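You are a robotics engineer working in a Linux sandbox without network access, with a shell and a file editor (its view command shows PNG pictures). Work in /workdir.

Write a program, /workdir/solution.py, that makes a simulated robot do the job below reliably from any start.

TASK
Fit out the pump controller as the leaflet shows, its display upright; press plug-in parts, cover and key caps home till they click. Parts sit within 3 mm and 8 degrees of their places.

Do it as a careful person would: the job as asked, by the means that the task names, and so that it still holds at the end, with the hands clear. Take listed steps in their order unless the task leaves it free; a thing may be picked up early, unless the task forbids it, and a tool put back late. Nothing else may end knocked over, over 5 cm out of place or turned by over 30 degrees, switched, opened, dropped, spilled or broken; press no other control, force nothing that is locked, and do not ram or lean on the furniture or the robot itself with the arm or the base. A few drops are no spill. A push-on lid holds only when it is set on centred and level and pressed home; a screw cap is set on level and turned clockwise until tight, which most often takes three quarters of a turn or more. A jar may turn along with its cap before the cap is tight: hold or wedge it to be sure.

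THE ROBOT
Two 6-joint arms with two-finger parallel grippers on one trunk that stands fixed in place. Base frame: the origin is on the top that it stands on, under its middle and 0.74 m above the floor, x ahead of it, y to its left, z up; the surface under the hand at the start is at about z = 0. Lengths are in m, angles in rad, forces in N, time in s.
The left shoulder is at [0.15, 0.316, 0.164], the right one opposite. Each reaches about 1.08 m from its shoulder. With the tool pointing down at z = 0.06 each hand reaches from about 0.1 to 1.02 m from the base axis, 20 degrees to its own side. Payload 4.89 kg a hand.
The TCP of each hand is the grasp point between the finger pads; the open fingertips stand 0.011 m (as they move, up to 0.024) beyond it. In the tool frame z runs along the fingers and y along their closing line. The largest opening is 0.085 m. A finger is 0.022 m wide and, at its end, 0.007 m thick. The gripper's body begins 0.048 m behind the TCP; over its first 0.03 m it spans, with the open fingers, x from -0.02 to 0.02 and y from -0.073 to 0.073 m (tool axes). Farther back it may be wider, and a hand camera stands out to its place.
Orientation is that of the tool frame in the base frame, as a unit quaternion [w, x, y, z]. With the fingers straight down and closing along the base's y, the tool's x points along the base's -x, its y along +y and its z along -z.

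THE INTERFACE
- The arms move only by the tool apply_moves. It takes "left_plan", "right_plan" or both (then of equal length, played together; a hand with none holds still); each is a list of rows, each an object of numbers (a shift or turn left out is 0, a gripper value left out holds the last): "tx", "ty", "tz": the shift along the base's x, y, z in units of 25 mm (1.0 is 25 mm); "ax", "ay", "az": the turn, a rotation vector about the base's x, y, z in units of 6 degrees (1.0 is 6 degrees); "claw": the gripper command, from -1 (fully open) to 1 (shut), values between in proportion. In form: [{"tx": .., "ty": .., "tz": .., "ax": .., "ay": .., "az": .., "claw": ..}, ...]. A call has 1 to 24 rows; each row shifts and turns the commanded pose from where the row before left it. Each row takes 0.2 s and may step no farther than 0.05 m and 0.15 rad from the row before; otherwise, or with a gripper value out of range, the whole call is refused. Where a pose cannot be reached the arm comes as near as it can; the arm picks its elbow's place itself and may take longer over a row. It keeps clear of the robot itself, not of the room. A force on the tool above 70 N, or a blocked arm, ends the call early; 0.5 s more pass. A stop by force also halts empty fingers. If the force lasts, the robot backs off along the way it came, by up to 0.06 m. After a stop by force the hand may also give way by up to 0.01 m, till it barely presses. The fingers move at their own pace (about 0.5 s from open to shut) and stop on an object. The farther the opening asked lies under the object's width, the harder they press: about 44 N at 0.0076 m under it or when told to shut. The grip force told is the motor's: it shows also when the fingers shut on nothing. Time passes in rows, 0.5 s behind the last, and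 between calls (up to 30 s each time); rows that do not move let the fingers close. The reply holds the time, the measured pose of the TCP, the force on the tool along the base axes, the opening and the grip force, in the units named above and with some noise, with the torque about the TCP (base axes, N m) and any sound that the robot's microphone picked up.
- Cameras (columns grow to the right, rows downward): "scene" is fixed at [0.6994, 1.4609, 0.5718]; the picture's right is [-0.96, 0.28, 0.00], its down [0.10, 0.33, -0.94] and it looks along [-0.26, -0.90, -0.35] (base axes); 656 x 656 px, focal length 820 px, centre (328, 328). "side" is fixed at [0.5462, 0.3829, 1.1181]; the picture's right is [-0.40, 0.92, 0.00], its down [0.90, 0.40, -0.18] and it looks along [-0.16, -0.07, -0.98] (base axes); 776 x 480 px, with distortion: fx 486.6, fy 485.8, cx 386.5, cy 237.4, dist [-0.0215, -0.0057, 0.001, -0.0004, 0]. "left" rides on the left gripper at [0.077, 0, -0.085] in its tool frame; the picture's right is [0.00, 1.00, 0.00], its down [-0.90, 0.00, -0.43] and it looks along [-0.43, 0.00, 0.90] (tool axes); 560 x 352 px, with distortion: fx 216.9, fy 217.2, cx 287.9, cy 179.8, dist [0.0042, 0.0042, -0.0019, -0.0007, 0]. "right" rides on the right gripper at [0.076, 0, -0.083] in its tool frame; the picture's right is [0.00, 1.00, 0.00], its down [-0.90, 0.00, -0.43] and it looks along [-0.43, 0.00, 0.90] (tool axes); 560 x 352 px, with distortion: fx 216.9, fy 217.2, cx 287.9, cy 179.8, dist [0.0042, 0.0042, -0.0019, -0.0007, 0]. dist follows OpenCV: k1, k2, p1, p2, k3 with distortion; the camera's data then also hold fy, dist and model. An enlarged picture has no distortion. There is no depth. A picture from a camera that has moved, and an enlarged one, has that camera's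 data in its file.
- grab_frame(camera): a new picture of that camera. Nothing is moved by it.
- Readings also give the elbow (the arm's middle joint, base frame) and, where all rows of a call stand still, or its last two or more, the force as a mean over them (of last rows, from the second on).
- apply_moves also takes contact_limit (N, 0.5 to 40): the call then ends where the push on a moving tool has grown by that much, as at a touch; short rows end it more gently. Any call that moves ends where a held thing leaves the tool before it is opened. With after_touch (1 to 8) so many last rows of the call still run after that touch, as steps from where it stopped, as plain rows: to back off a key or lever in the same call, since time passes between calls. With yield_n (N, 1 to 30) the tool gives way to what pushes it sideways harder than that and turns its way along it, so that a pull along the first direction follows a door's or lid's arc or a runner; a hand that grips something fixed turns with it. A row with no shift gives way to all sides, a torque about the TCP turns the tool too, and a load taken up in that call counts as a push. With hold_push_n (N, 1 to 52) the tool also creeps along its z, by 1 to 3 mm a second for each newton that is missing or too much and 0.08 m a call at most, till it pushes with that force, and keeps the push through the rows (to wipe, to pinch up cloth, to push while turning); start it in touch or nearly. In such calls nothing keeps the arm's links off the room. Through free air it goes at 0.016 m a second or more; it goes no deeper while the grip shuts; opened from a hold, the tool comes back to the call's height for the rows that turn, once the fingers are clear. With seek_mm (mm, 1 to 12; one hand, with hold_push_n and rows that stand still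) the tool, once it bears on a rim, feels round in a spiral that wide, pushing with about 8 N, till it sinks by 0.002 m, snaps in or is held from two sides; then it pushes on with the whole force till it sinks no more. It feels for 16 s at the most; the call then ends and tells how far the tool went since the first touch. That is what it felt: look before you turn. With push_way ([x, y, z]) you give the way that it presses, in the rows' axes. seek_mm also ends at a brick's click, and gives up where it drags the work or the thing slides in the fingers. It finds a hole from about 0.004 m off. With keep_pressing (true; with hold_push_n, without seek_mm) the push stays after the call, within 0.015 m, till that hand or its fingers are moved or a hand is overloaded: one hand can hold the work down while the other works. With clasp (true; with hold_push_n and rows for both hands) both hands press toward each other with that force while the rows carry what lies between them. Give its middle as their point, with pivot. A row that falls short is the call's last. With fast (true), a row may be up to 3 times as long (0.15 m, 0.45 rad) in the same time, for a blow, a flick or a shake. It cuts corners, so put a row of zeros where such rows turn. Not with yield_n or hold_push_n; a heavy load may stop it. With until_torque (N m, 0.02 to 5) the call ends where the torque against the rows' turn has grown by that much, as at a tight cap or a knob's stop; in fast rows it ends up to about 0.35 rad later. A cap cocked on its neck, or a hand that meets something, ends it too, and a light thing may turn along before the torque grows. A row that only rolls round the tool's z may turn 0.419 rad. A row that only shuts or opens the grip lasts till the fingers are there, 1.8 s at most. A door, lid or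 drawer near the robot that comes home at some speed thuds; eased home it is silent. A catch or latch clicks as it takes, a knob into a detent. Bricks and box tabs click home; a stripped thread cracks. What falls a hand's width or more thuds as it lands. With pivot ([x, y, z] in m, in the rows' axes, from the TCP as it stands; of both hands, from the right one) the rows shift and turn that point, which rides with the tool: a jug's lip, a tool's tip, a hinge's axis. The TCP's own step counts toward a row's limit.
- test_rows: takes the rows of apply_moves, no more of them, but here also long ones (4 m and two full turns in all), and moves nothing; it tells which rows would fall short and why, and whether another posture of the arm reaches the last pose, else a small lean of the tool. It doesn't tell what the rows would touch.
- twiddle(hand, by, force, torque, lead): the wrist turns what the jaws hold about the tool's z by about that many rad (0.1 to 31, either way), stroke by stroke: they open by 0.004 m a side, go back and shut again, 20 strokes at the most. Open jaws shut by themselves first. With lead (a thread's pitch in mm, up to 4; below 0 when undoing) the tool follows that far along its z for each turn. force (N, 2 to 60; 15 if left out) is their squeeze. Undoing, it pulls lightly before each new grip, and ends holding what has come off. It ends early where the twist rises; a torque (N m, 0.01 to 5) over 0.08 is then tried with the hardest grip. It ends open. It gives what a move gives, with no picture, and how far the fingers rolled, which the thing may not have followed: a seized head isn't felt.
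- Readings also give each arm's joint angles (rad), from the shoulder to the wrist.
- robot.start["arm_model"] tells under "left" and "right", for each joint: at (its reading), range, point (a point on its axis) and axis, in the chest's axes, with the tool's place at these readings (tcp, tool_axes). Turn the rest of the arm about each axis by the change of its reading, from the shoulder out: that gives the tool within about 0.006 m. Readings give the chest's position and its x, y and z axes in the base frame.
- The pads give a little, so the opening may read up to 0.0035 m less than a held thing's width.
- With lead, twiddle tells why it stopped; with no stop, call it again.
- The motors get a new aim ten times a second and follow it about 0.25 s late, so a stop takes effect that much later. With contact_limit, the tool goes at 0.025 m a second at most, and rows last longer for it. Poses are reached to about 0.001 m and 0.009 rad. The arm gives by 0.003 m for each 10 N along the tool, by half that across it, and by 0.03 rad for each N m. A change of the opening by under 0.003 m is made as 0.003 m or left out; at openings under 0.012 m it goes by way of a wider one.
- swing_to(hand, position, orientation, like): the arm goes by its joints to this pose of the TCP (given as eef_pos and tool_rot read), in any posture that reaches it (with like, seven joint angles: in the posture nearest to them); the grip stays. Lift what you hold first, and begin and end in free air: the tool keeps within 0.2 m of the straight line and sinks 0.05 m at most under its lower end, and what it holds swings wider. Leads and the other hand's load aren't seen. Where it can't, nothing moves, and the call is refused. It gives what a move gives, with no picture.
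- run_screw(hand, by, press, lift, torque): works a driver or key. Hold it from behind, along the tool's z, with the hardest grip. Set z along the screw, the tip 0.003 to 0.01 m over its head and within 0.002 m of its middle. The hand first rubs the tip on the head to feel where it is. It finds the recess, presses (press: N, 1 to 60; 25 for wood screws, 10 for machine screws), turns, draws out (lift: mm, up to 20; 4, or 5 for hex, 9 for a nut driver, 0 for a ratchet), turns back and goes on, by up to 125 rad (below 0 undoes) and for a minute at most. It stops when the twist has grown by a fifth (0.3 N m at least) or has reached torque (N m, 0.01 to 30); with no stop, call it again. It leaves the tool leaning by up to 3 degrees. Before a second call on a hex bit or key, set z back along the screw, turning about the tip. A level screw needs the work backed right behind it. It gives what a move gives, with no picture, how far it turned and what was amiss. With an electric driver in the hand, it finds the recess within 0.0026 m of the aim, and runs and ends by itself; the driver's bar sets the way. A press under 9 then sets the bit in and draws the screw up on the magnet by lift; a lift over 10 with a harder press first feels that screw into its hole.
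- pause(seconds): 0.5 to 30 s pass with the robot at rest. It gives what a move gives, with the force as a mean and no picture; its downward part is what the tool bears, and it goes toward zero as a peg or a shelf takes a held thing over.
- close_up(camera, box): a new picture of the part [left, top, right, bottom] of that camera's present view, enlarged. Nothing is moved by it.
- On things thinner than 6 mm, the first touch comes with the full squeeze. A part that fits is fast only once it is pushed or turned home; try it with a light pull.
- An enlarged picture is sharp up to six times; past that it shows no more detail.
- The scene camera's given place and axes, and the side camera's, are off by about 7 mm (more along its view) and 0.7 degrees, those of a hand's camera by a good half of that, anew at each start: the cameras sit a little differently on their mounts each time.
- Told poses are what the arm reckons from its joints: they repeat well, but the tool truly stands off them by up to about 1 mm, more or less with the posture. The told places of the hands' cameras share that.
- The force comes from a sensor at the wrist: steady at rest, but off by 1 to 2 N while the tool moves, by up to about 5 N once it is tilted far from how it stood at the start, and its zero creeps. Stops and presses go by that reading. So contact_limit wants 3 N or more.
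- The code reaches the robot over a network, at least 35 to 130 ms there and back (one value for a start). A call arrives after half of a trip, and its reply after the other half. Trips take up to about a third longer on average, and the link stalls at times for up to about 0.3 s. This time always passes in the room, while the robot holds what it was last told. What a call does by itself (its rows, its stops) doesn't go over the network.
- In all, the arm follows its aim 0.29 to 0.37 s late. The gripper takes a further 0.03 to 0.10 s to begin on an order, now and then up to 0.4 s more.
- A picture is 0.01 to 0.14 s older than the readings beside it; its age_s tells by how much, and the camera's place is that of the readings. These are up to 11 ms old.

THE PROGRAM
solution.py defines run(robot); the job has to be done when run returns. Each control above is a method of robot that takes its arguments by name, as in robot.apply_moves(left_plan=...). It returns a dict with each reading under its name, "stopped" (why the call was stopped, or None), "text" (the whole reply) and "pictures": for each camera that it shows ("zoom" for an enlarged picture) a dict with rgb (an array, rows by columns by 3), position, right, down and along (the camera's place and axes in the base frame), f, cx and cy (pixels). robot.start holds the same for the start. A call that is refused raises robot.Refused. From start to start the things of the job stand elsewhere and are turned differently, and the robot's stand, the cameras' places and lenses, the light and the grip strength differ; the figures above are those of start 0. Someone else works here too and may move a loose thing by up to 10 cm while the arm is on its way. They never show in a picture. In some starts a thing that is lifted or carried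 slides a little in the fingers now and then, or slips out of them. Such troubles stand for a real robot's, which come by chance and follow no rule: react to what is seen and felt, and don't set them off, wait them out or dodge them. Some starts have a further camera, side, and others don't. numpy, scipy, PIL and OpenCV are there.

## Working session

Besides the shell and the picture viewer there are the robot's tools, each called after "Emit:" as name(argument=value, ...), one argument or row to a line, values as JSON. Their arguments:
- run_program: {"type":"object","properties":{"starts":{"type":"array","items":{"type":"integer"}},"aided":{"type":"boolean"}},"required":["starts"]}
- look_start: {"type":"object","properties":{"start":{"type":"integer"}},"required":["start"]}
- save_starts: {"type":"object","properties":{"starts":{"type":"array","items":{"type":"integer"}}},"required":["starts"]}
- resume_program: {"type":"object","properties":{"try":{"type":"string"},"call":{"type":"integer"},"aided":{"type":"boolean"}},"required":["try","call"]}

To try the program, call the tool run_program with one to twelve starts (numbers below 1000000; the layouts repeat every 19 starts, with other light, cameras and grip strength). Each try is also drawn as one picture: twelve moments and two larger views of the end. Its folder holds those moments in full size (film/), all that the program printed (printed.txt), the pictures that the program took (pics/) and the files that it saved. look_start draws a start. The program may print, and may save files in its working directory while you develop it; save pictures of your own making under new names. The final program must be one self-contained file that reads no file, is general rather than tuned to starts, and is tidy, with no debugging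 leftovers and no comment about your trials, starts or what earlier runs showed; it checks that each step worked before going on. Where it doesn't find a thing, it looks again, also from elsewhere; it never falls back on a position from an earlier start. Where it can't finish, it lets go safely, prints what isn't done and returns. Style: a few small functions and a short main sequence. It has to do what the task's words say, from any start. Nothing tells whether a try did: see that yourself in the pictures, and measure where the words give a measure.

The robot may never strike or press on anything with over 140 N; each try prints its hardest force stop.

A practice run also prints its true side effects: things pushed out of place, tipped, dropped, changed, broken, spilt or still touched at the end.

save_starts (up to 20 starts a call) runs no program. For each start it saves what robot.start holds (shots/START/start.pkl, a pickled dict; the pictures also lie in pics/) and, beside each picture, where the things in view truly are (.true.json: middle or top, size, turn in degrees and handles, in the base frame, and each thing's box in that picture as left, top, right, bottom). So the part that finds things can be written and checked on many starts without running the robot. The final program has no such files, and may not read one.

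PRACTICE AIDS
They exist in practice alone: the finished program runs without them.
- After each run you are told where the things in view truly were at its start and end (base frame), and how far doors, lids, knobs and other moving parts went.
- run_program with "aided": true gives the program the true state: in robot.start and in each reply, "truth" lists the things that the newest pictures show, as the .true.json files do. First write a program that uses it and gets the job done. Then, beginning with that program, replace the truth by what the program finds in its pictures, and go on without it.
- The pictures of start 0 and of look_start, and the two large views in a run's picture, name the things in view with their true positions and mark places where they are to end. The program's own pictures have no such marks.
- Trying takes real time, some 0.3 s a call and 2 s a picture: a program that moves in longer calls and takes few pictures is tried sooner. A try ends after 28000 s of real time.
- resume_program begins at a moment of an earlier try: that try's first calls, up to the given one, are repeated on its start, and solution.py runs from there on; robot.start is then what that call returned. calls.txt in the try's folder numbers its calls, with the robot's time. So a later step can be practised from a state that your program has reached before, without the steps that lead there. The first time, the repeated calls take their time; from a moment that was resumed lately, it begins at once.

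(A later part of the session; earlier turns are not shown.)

Emit:
run_program(
  starts=[300,301,302,303,306,309],
)

```text
start 300: the program crashed; ended at 12 s after 11 calls; force stops 0; side effects: none; picture: runs/035_start300/film.png
truly, at the start (base frame, m): white capacitor middle [0.23, 0.23, 0.028], turned 175.0 degrees; green terminal plug middle [0.407, 0.543, 0.007], turned -52.0 degrees; orange terminal plug middle [0.515, 0.315, 0.007], turned 22.0 degrees; grey terminal plug middle [0.618, 0.254, 0.007], turned 53.0 degrees; black relay middle [0.666, 0.508, 0.007], turned -96.0 degrees; purple flow module middle [0.293, 0.342, 0.006], turned 5.0 degrees; blue relay middle [0.722, 0.447, 0.007], turned -149.0 degrees; red fuse middle [0.659, 0.303, 0.006], turned 41.0 degrees; yellow fuse middle [0.232, 0.36, 0.006], turned -69.0 degrees; display module middle [0.516, 0.151, 0.017], turned 85.0 degrees; controller cover middle [0.338, -0.123, 0.027], turned -18.0 degrees; red key cap middle [0.152, 0.171, 0.006], turned -137.0 degrees; yellow key cap middle [0.412, 0.045, 0.006], turned -34.0 degrees; white key cap middle [0.251, 0.294, 0.006], turned -53.0 degrees; black key cap middle [0.182, -0.032, 0.006], turned 140.0 degrees; black parts holder middle [0.566, 0.389, 0.007], turned -135.0 degrees
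truly, at the end (base frame, m): white capacitor middle [0.23, 0.23, 0.028], turned 175.0 degrees; green terminal plug middle [0.407, 0.543, 0.007], turned -52.0 degrees; orange terminal plug middle [0.515, 0.315, 0.007], turned 22.0 degrees; grey terminal plug middle [0.618, 0.254, 0.007], turned 53.0 degrees; black relay middle [0.666, 0.508, 0.007], turned -96.0 degrees; purple flow module middle [0.293, 0.342, 0.006], turned 5.0 degrees; blue relay middle [0.722, 0.447, 0.007], turned -149.0 degrees; red fuse middle [0.659, 0.303, 0.006], turned 41.0 degrees; yellow fuse middle [0.232, 0.36, 0.006], turned -69.0 degrees; display module middle [0.516, 0.151, 0.017], turned 85.0 degrees; controller cover middle [0.338, -0.123, 0.027], turned -18.0 degrees; red key cap middle [0.152, 0.171, 0.006], turned -137.0 degrees; yellow key cap middle [0.412, 0.045, 0.006], turned -34.0 degrees; white key cap middle [0.251, 0.294, 0.006], turned -53.0 degrees; black key cap middle [0.182, -0.032, 0.006], turned 140.0 degrees
end 11.8 11 1
Traceback (most recent call last):
  File "solution.py", line 1676, in run
    try: _run(_Counting(robot))
         ~~~~^^^^^^^^^^^^^^^^^^
  File "solution.py", line 1582, in run
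    survey(bench)
    ~~~~~~^^^^^^^
  File "solution.py", line 1612, in g
    try: r=f(*a,**k)
           ~^^^^^^^^
  File "solution.py", line 1080, in survey
    find_housing(bench)
    ~~~~~~~~~~~~^^^^^^^
  File "solution.py", line 1027, in find_housing
    scan(bench, arm, [bench.housing])
    ~~~~^^^^^^^^^^^^^^^^^^^^^^^^^^^^^
  File "solution.py", line 987, in scan
    wide = bench.look(arm)
  File "solution.py", line 1617, in g
    after(pre,r,*a,**k); return r
    ~~~~~^^^^^^^^^^^^^^
  File "solution.py", line 1622, in _look
    if point is None: log('wide',draw(v,None,None,'wide'),arm.side,_p(arm.pose))
                      ~~~^^^^^^^^^^^^^^^^^^^^^^^^^^^^^^^^^^^^^^^^^^^^^^^^^^^^^^^
  File "solution.py", line 1594, in log
    with open('log.txt','a') as f: print(f'[{_T[0]:.0f}|{_CALLS[0]}]',*a,file=f)
                                   ~~~~~^^^^^^^^^^^^^^^^^^^^^^^^^^^^^^^^^^^^^^^^
TypeError: print() got an unexpected keyword argument 'file'

During handling of the above exception, another exception occurred:

Traceback (most recent call last):
  File "solution.py", line 1677, in run
    except Exception: log(_tb.format_exc()); raise
                      ~~~^^^^^^^^^^^^^^^^^^
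  File "solution.py", line 1594, in log
    with open('log.txt','a') as f: print(f'[{_T[0]:.0f}|{_CALLS[0]}]',*a,file=f)
                                   ~~~~~^^^^^^^^^^^^^^^^^^^^^^^^^^^^^^^^^^^^^^^^
TypeError: print() got an unexpected keyword argument 'file'

start 301: the program crashed; ended at 12 s after 11 calls; force stops 0; side effects: none; picture: runs/035_start301/film.png
truly, at the start (base frame, m): white capacitor middle [0.359, 0.053, 0.028], turned 93.0 degrees; green terminal plug middle [0.583, 0.212, 0.007], turned 146.0 degrees; orange terminal plug middle [0.689, 0.322, 0.007], turned -76.0 degrees; grey terminal plug middle [0.468, 0.097, 0.007], turned 105.0 degrees; black relay middle [0.431, 0.434, 0.007], turned -48.0 degrees; purple flow module middle [0.614, 0.26, 0.006], turned -88.0 degrees; blue relay middle [0.46, 0.155, 0.007], turned 108.0 degrees; red fuse middle [0.354, 0.427, 0.006], turned -137.0 degrees; yellow fuse middle [0.312, 0.305, 0.006], turned 10.0 degrees; display module middle [0.182, 0.163, 0.018], turned -41.0 degrees; controller cover middle [0.265, -0.068, 0.027], turned -155.0 degrees; red key cap middle [0.243, 0.268, 0.006], turned -16.0 degrees; yellow key cap middle [0.514, 0.174, 0.006], turned -115.0 degrees; white key cap middle [0.088, 0.139, 0.006], turned -127.0 degrees; black key cap middle [0.223, 0.222, 0.006], turned -57.0 degrees; controller leaflet middle [0.642, 0.06, 0.133], turned -136.0 degrees
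truly, at the end (base frame, m): white capacitor middle [0.359, 0.053, 0.028], turned 93.0 degrees; green terminal plug middle [0.583, 0.212, 0.007], turned 146.0 degrees; orange terminal plug middle [0.689, 0.322, 0.007], turned -76.0 degrees; grey terminal plug middle [0.468, 0.097, 0.007], turned 105.0 degrees; black relay middle [0.431, 0.434, 0.007], turned -48.0 degrees; purple flow module middle [0.614, 0.26, 0.006], turned -88.0 degrees; blue relay middle [0.46, 0.155, 0.007], turned 108.0 degrees; red fuse middle [0.354, 0.427, 0.006], turned -137.0 degrees; yellow fuse middle [0.312, 0.305, 0.006], turned 10.0 degrees; display module middle [0.182, 0.163, 0.018], turned -41.0 degrees; controller cover middle [0.265, -0.068, 0.027], turned -155.0 degrees; red key cap middle [0.243, 0.268, 0.006], turned -16.0 degrees; yellow key cap middle [0.514, 0.174, 0.006], turned -115.0 degrees; white key cap middle [0.088, 0.139, 0.006], turned -127.0 degrees; black key cap middle [0.223, 0.222, 0.006], turned -57.0 degrees; controller housing middle [0.412, 0.235, 0.03], turned -135.0 degrees
end 11.7 11 0
Traceback (most recent call last):
  File "solution.py", line 1676, in run
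    try: _run(_Counting(robot))
         ~~~~^^^^^^^^^^^^^^^^^^
  File "solution.py", line 1582, in run
    survey(bench)
    ~~~~~~^^^^^^^
  File "solution.py", line 1612, in g
    try: r=f(*a,**k)
           ~^^^^^^^^
  File "solution.py", line 1080, in survey
    find_housing(bench)
    ~~~~~~~~~~~~^^^^^^^
  File "solution.py", line 1027, in find_housing
    scan(bench, arm, [bench.housing])
    ~~~~^^^^^^^^^^^^^^^^^^^^^^^^^^^^^
  File "solution.py", line 987, in scan
    wide = bench.look(arm)
  File "solution.py", line 1617, in g
    after(pre,r,*a,**k); return r
    ~~~~~^^^^^^^^^^^^^^
  File "solution.py", line 1622, in _look
    if point is None: log('wide',draw(v,None,None,'wide'),arm.side,_p(arm.pose))
                      ~~~^^^^^^^^^^^^^^^^^^^^^^^^^^^^^^^^^^^^^^^^^^^^^^^^^^^^^^^
  File "solution.py", line 1594, in log
    with open('log.txt','a') as f: print(f'[{_T[0]:.0f}|{_CALLS[0]}]',*a,file=f)
                                   ~~~~~^^^^^^^^^^^^^^^^^^^^^^^^^^^^^^^^^^^^^^^^
TypeError: print() got an unexpected keyword argument 'file'

During handling of the above exception, another exception occurred:

Traceback (most recent call last):
  File "solution.py", line 1677, in run
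    except Exception: log(_tb.format_exc()); raise
                      ~~~^^^^^^^^^^^^^^^^^^
  File "solution.py", line 1594, in log
    with open('log.txt','a') as f: print(f'[{_T[0]:.0f}|{_CALLS[0]}]',*a,file=f)
                                   ~~~~~^^^^^^^^^^^^^^^^^^^^^^^^^^^^^^^^^^^^^^^^
TypeError: print() got an unexpected keyword argument 'file'

start 302: the program crashed; ended at 13 s after 11 calls; force stops 0; side effects: none; picture: runs/035_start302/film.png
truly, at the start (base frame, m): white capacitor middle [0.229, 0.284, 0.028], turned -139.0 degrees; green terminal plug middle [0.615, 0.532, 0.007], turned -86.0 degrees; orange terminal plug middle [0.612, 0.272, 0.007], turned -73.0 degrees; grey terminal plug middle [0.358, 0.466, 0.007], turned -173.0 degrees; black relay middle [0.397, 0.504, 0.007], turned -70.0 degrees; purple flow module middle [0.556, 0.198, 0.006], turned -6.0 degrees; blue relay middle [0.502, 0.114, 0.007], turned 107.0 degrees; red fuse middle [0.248, 0.235, 0.006], turned -30.0 degrees; yellow fuse middle [0.671, 0.302, 0.006], turned -33.0 degrees; display module middle [0.379, 0.381, 0.017], turned -172.0 degrees; controller cover middle [0.38, -0.055, 0.027], turned 51.0 degrees; red key cap middle [0.23, 0.377, 0.006], turned 27.0 degrees; yellow key cap middle [0.332, 0.297, 0.006], turned 38.0 degrees; white key cap middle [0.437, 0.112, 0.006], turned -86.0 degrees; black key cap middle [0.079, 0.269, 0.006], turned 19.0 degrees; black parts holder middle [0.566, 0.389, 0.007], turned -135.0 degrees
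truly, at the end (base frame, m): white capacitor middle [0.229, 0.284, 0.028], turned -139.0 degrees; green terminal plug middle [0.615, 0.532, 0.007], turned -86.0 degrees; orange terminal plug middle [0.612, 0.272, 0.007], turned -73.0 degrees; grey terminal plug middle [0.358, 0.466, 0.007], turned -173.0 degrees; black relay middle [0.397, 0.504, 0.007], turned -70.0 degrees; purple flow module middle [0.556, 0.198, 0.006], turned -6.0 degrees; blue relay middle [0.502, 0.114, 0.007], turned 107.0 degrees; red fuse middle [0.248, 0.235, 0.006], turned -30.0 degrees; yellow fuse middle [0.671, 0.302, 0.006], turned -33.0 degrees; display module middle [0.379, 0.381, 0.017], turned -172.0 degrees; controller cover middle [0.38, -0.055, 0.027], turned 51.0 degrees; red key cap middle [0.23, 0.377, 0.006], turned 27.0 degrees; yellow key cap middle [0.332, 0.297, 0.006], turned 38.0 degrees; white key cap middle [0.437, 0.112, 0.006], turned -86.0 degrees; black key cap middle [0.079, 0.269, 0.006], turned 19.0 degrees; black parts holder middle [0.566, 0.389, 0.007], turned -135.0 degrees
end 13.0 11 0
Traceback (most recent call last):
  File "solution.py", line 1676, in run
    try: _run(_Counting(robot))
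         ~~~~^^^^^^^^^^^^^^^^^^
  File "solution.py", line 1582, in run
    survey(bench)
    ~~~~~~^^^^^^^
  File "solution.py", line 1612, in g
    try: r=f(*a,**k)
           ~^^^^^^^^
  File "solution.py", line 1080, in survey
    find_housing(bench)
    ~~~~~~~~~~~~^^^^^^^
  File "solution.py", line 1027, in find_housing
    scan(bench, arm, [bench.housing])
    ~~~~^^^^^^^^^^^^^^^^^^^^^^^^^^^^^
  File "solution.py", line 987, in scan
    wide = bench.look(arm)
  File "solution.py", line 1617, in g
    after(pre,r,*a,**k); return r
    ~~~~~^^^^^^^^^^^^^^
  File "solution.py", line 1622, in _look
    if point is None: log('wide',draw(v,None,None,'wide'),arm.side,_p(arm.pose))
                      ~~~^^^^^^^^^^^^^^^^^^^^^^^^^^^^^^^^^^^^^^^^^^^^^^^^^^^^^^^
  File "solution.py", line 1594, in log
    with open('log.txt','a') as f: print(f'[{_T[0]:.0f}|{_CALLS[0]}]',*a,file=f)
                                   ~~~~~^^^^^^^^^^^^^^^^^^^^^^^^^^^^^^^^^^^^^^^^
TypeError: print() got an unexpected keyword argument 'file'

During handling of the above exception, another exception occurred:

Traceback (most recent call last):
  File "solution.py", line 1677, in run
    except Exception: log(_tb.format_exc()); raise
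                      ~~~^^^^^^^^^^^^^^^^^^
  File "solution.py", line 1594, in log
    with open('log.txt','a') as f: print(f'[{_T[0]:.0f}|{_CALLS[0]}]',*a,file=f)
                                   ~~~~~^^^^^^^^^^^^^^^^^^^^^^^^^^^^^^^^^^^^^^^^
TypeError: print() got an unexpected keyword argument 'file'

start 303: the program crashed; ended at 12 s after 11 calls; force stops 0; side effects: none; picture: runs/035_start303/film.png
truly, at the start (base frame, m): white capacitor middle [0.383, 0.062, 0.028], turned 148.0 degrees; green terminal plug middle [0.556, 0.234, 0.007], turned -54.0 degrees; orange terminal plug middle [0.246, 0.305, 0.007], turned 61.0 degrees; grey terminal plug middle [0.544, 0.154, 0.007], turned -39.0 degrees; black relay middle [0.671, 0.5, 0.007], turned -173.0 degrees; purple flow module middle [0.738, 0.33, 0.006], turned -108.0 degrees; blue relay middle [0.618, 0.279, 0.007], turned -118.0 degrees; red fuse middle [0.417, 0.44, 0.006], turned -43.0 degrees; yellow fuse middle [0.705, 0.422, 0.006], turned 162.0 degrees; display module middle [0.43, 0.09, 0.017], turned 148.0 degrees; controller cover middle [0.339, -0.134, 0.027], turned -77.0 degrees; red key cap middle [0.085, 0.056, 0.006], turned 128.0 degrees; yellow key cap middle [0.173, 0.219, 0.006], turned 126.0 degrees; white key cap middle [0.131, 0.131, 0.006], turned 41.0 degrees; black key cap middle [0.283, 0.25, 0.006], turned 55.0 degrees; controller leaflet middle [0.679, 0.075, 0.133], turned -132.0 degrees
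truly, at the end (base frame, m): white capacitor middle [0.383, 0.062, 0.028], turned 148.0 degrees; green terminal plug middle [0.556, 0.234, 0.007], turned -54.0 degrees; orange terminal plug middle [0.246, 0.305, 0.007], turned 61.0 degrees; grey terminal plug middle [0.544, 0.154, 0.007], turned -39.0 degrees; black relay middle [0.671, 0.5, 0.007], turned -173.0 degrees; purple flow module middle [0.738, 0.33, 0.006], turned -108.0 degrees; blue relay middle [0.618, 0.279, 0.007], turned -118.0 degrees; red fuse middle [0.417, 0.44, 0.006], turned -43.0 degrees; yellow fuse middle [0.705, 0.422, 0.006], turned 162.0 degrees; display module middle [0.43, 0.09, 0.017], turned 148.0 degrees; controller cover middle [0.339, -0.134, 0.027], turned -77.0 degrees; red key cap middle [0.085, 0.056, 0.006], turned 128.0 degrees; yellow key cap middle [0.173, 0.219, 0.006], turned 126.0 degrees; white key cap middle [0.131, 0.131, 0.006], turned 41.0 degrees; black key cap middle [0.283, 0.25, 0.006], turned 55.0 degrees; black parts holder middle [0.566, 0.389, 0.007], turned -135.0 degrees
end 11.6 11 1
Traceback (most recent call last):
  File "solution.py", line 1676, in run
    try: _run(_Counting(robot))
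         ~~~~^^^^^^^^^^^^^^^^^^
  File "solution.py", line 1582, in run
    survey(bench)
    ~~~~~~^^^^^^^
  File "solution.py", line 1612, in g
    try: r=f(*a,**k)
           ~^^^^^^^^
  File "solution.py", line 1080, in survey
    find_housing(bench)
    ~~~~~~~~~~~~^^^^^^^
  File "solution.py", line 1027, in find_housing
    scan(bench, arm, [bench.housing])
    ~~~~^^^^^^^^^^^^^^^^^^^^^^^^^^^^^
  File "solution.py", line 987, in scan
    wide = bench.look(arm)
  File "solution.py", line 1617, in g
    after(pre,r,*a,**k); return r
    ~~~~~^^^^^^^^^^^^^^
  File "solution.py", line 1622, in _look
    if point is None: log('wide',draw(v,None,None,'wide'),arm.side,_p(arm.pose))
                      ~~~^^^^^^^^^^^^^^^^^^^^^^^^^^^^^^^^^^^^^^^^^^^^^^^^^^^^^^^
  File "solution.py", line 1594, in log
    with open('log.txt','a') as f: print(f'[{_T[0]:.0f}|{_CALLS[0]}]',*a,file=f)
                                   ~~~~~^^^^^^^^^^^^^^^^^^^^^^^^^^^^^^^^^^^^^^^^
TypeError: print() got an unexpected keyword argument 'file'

During handling of the above exception, another exception occurred:

Traceback (most recent call last):
  File "solution.py", line 1677, in run
    except Exception: log(_tb.format_exc()); raise
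                      ~~~^^^^^^^^^^^^^^^^^^
  File "solution.py", line 1594, in log
    with open('log.txt','a') as f: print(f'[{_T[0]:.0f}|{_CALLS[0]}]',*a,file=f)
                                   ~~~~~^^^^^^^^^^^^^^^^^^^^^^^^^^^^^^^^^^^^^^^^
TypeError: print() got an unexpected keyword argument 'file'

start 306: the program crashed; ended at 13 s after 11 calls; force stops 0; side effects: none; picture: runs/035_start306/film.png
truly, at the start (base frame, m): white capacitor middle [0.172, -0.304, 0.028], turned -40.0 degrees; green terminal plug middle [0.2, 0.013, 0.007], turned -108.0 degrees; orange terminal plug middle [0.211, -0.159, 0.007], turned -130.0 degrees; grey terminal plug middle [0.54, -0.09, 0.007], turned -55.0 degrees; black relay middle [0.485, -0.194, 0.007], turned -103.0 degrees; purple flow module middle [0.489, -0.373, 0.006], turned 177.0 degrees; blue relay middle [0.375, 0.077, 0.007], turned -1.0 degrees; red fuse middle [0.543, -0.163, 0.006], turned -85.0 degrees; yellow fuse middle [0.211, -0.215, 0.006], turned -57.0 degrees; display module middle [0.504, -0.272, 0.017], turned 134.0 degrees; controller cover middle [0.618, -0.462, 0.027], turned -15.0 degrees; red key cap middle [0.458, -0.41, 0.006], turned -105.0 degrees; yellow key cap middle [0.213, -0.36, 0.006], turned 114.0 degrees; white key cap middle [0.267, -0.318, 0.006], turned -125.0 degrees; black key cap middle [0.249, -0.413, 0.006], turned -167.0 degrees; controller leaflet middle [0.678, -0.133, 0.133], turned -87.0 degrees
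truly, at the end (base frame, m): white capacitor middle [0.172, -0.304, 0.028], turned -40.0 degrees; green terminal plug middle [0.2, 0.013, 0.007], turned -108.0 degrees; orange terminal plug middle [0.211, -0.159, 0.007], turned -130.0 degrees; grey terminal plug middle [0.54, -0.09, 0.007], turned -55.0 degrees; black relay middle [0.485, -0.194, 0.007], turned -103.0 degrees; purple flow module middle [0.489, -0.373, 0.006], turned 177.0 degrees; blue relay middle [0.375, 0.077, 0.007], turned -1.0 degrees; red fuse middle [0.543, -0.163, 0.006], turned -85.0 degrees; yellow fuse middle [0.211, -0.215, 0.006], turned -57.0 degrees; display module middle [0.504, -0.272, 0.017], turned 134.0 degrees; controller cover middle [0.618, -0.462, 0.027], turned -15.0 degrees; red key cap middle [0.458, -0.41, 0.006], turned -105.0 degrees; yellow key cap middle [0.213, -0.36, 0.006], turned 114.0 degrees; white key cap middle [0.267, -0.318, 0.006], turned -125.0 degrees; black key cap middle [0.249, -0.413, 0.006], turned -167.0 degrees; grey parts holder middle [0.335, -0.535, 0.007], turned -90.0 degrees
end 13.2 11 0
Traceback (most recent call last):
  File "solution.py", line 1676, in run
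    try: _run(_Counting(robot))
         ~~~~^^^^^^^^^^^^^^^^^^
  File "solution.py", line 1582, in run
    survey(bench)
    ~~~~~~^^^^^^^
  File "solution.py", line 1612, in g
    try: r=f(*a,**k)
           ~^^^^^^^^
  File "solution.py", line 1080, in survey
    find_housing(bench)
    ~~~~~~~~~~~~^^^^^^^
  File "solution.py", line 1027, in find_housing
    scan(bench, arm, [bench.housing])
    ~~~~^^^^^^^^^^^^^^^^^^^^^^^^^^^^^
  File "solution.py", line 987, in scan
    wide = bench.look(arm)
  File "solution.py", line 1617, in g
    after(pre,r,*a,**k); return r
    ~~~~~^^^^^^^^^^^^^^
  File "solution.py", line 1622, in _look
    if point is None: log('wide',draw(v,None,None,'wide'),arm.side,_p(arm.pose))
                      ~~~^^^^^^^^^^^^^^^^^^^^^^^^^^^^^^^^^^^^^^^^^^^^^^^^^^^^^^^
  File "solution.py", line 1594, in log
    with open('log.txt','a') as f: print(f'[{_T[0]:.0f}|{_CALLS[0]}]',*a,file=f)
                                   ~~~~~^^^^^^^^^^^^^^^^^^^^^^^^^^^^^^^^^^^^^^^^
TypeError: print() got an unexpected keyword argument 'file'

During handling of the above exception, another exception occurred:

Traceback (most recent call last):
  File "solution.py", line 1677, in run
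    except Exception: log(_tb.format_exc()); raise
                      ~~~^^^^^^^^^^^^^^^^^^
  File "solution.py", line 1594, in log
    with open('log.txt','a') as f: print(f'[{_T[0]:.0f}|{_CALLS[0]}]',*a,file=f)
                                   ~~~~~^^^^^^^^^^^^^^^^^^^^^^^^^^^^^^^^^^^^^^^^
TypeError: print() got an unexpected keyword argument 'file'

start 309: the program crashed; ended at 12 s after 11 calls; force stops 0; side effects: none; picture: runs/035_start309/film.png
truly, at the start (base frame, m): white capacitor middle [0.307, 0.365, 0.028], turned 9.0 degrees; green terminal plug middle [0.561, 0.249, 0.007], turned 119.0 degrees; orange terminal plug middle [0.37, 0.414, 0.007], turned -150.0 degrees; grey terminal plug middle [0.479, 0.477, 0.007], turned 170.0 degrees; black relay middle [0.696, 0.42, 0.007], turned -56.0 degrees; purple flow module middle [0.689, 0.354, 0.006], turned -8.0 degrees; blue relay middle [0.514, 0.143, 0.007], turned 169.0 degrees; red fuse middle [0.574, 0.191, 0.006], turned -3.0 degrees; yellow fuse middle [0.683, 0.287, 0.006], turned -17.0 degrees; display module middle [0.456, -0.083, 0.017], turned 75.0 degrees; controller cover middle [0.297, -0.034, 0.027], turned -135.0 degrees; red key cap middle [0.123, 0.192, 0.006], turned 55.0 degrees; yellow key cap middle [0.455, 0.091, 0.006], turned -177.0 degrees; white key cap middle [0.405, 0.024, 0.006], turned 61.0 degrees; black key cap middle [0.155, 0.164, 0.006], turned 27.0 degrees; controller leaflet middle [0.697, 0.104, 0.133], turned -137.0 degrees
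truly, at the end (base frame, m): white capacitor middle [0.307, 0.365, 0.028], turned 9.0 degrees; green terminal plug middle [0.561, 0.249, 0.007], turned 119.0 degrees; orange terminal plug middle [0.37, 0.414, 0.007], turned -150.0 degrees; grey terminal plug middle [0.479, 0.477, 0.007], turned 170.0 degrees; black relay middle [0.696, 0.42, 0.007], turned -56.0 degrees; purple flow module middle [0.689, 0.354, 0.006], turned -8.0 degrees; blue relay middle [0.514, 0.143, 0.007], turned 169.0 degrees; red fuse middle [0.574, 0.191, 0.006], turned -3.0 degrees; yellow fuse middle [0.683, 0.287, 0.006], turned -17.0 degrees; display module middle [0.456, -0.083, 0.017], turned 75.0 degrees; controller cover middle [0.297, -0.034, 0.027], turned -135.0 degrees; red key cap middle [0.123, 0.192, 0.006], turned 55.0 degrees; yellow key cap middle [0.455, 0.091, 0.006], turned -177.0 degrees; white key cap middle [0.405, 0.024, 0.006], turned 61.0 degrees; black key cap middle [0.155, 0.164, 0.006], turned 27.0 degrees
end 11.5 11 1
Traceback (most recent call last):
  File "solution.py", line 1676, in run
    try: _run(_Counting(robot))
         ~~~~^^^^^^^^^^^^^^^^^^
  File "solution.py", line 1582, in run
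    survey(bench)
    ~~~~~~^^^^^^^
  File "solution.py", line 1612, in g
    try: r=f(*a,**k)
           ~^^^^^^^^
  File "solution.py", line 1080, in survey
    find_housing(bench)
    ~~~~~~~~~~~~^^^^^^^
  File "solution.py", line 1027, in find_housing
    scan(bench, arm, [bench.housing])
    ~~~~^^^^^^^^^^^^^^^^^^^^^^^^^^^^^
  File "solution.py", line 987, in scan
    wide = bench.look(arm)
  File "solution.py", line 1617, in g
    after(pre,r,*a,**k); return r
    ~~~~~^^^^^^^^^^^^^^
  File "solution.py", line 1622, in _look
    if point is None: log('wide',draw(v,None,None,'wide'),arm.side,_p(arm.pose))
                      ~~~^^^^^^^^^^^^^^^^^^^^^^^^^^^^^^^^^^^^^^^^^^^^^^^^^^^^^^^
  File "solution.py", line 1594, in log
    with open('log.txt','a') as f: print(f'[{_T[0]:.0f}|{_CALLS[0]}]',*a,file=f)
                                   ~~~~~^^^^^^^^^^^^^^^^^^^^^^^^^^^^^^^^^^^^^^^^
TypeError: print() got an unexpected keyword argument 'file'

During handling of the above exception, another exception occurred:

Traceback (most recent call last):
  File "solution.py", line 1677, in run
    except Exception: log(_tb.format_exc()); raise
                      ~~~^^^^^^^^^^^^^^^^^^
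  File "solution.py", line 1594, in log
    with open('log.txt','a') as f: print(f'[{_T[0]:.0f}|{_CALLS[0]}]',*a,file=f)
                                   ~~~~~^^^^^^^^^^^^^^^^^^^^^^^^^^^^^^^^^^^^^^^^
TypeError: print() got an unexpected keyword argument 'file'
```

```bash
cd /workdir && cat build.py && cat src/z_slip.py && wc -l src/*.py
```

```text
import sys,glob,os
os.chdir(os.path.dirname(os.path.abspath(__file__)))
core=''.join(open(f).read() for f in sorted(glob.glob('src/[a-y]_*.py')))
open('dev/core.py','w').write(core)
open('solution.py','w').write(core+''.join('\n\n'+open(f'src/z_{a}.py').read() for a in sys.argv[1:]))
print(len(core.splitlines()),'lines')
_go=Bench.go; _rng=np.random.default_rng(); _count={}
def _slipping(self,arm,goal,part=None):
    if part is not None and _count.get(part.name,0)<2 and _rng.random()<0.33 and (way:=self.way(arm,goal,arm.opening,part)):
        _count[part.name]=_count.get(part.name,0)+1
        k=int(_rng.integers(1,len(way))); k=min(k,max((i for i,p in enumerate(way) if p[2,3]>ALOFT-1),default=1)); rows=way[:k+1]
        n=min(len(rows),23); arm.follow(rows[:-n]) if len(rows)>n else None
        R=arm.rows(rows[-n:]); claw=float(np.clip(1-(arm.opening+14)/42.5,-1,1))
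        for r in R[-3:]: r['claw']=claw
        arm.read(self.robot.apply_moves(**{arm.side+'_plan':R})); arm.aim=arm.pose; arm.grip(0)
        log('TESTDROP',part.name,_p(inv(self.housing.pose)@arm.pose@arm.held),'w',arm.opening); raise Mishap('test')
    return _go(self,arm,goal,part)
Bench.go=_slipping
_persist2=persist
def persist(bench,part):
    try: _persist2(bench,part,7)
    except Mishap as e: print('GAVE UP',part.name); log('GAVE UP',part.name)
_print=print
def print(*a):
    if ': test' not in str(a[0]): _print(*a)
  189 src/a_geometry.py
  174 src/b_things.py
  242 src/c_vision.py
  231 src/d_arm.py
  310 src/e_bench.py
  441 src/f_job.py
    8 src/z_dbg.py
   89 src/z_dev.py
   14 src/z_drop.py
    8 src/z_only.py
    8 src/z_probe.py
   32 src/z_resume.py
    3 src/z_skip.py
   19 src/z_slip.py
 1768 total
```

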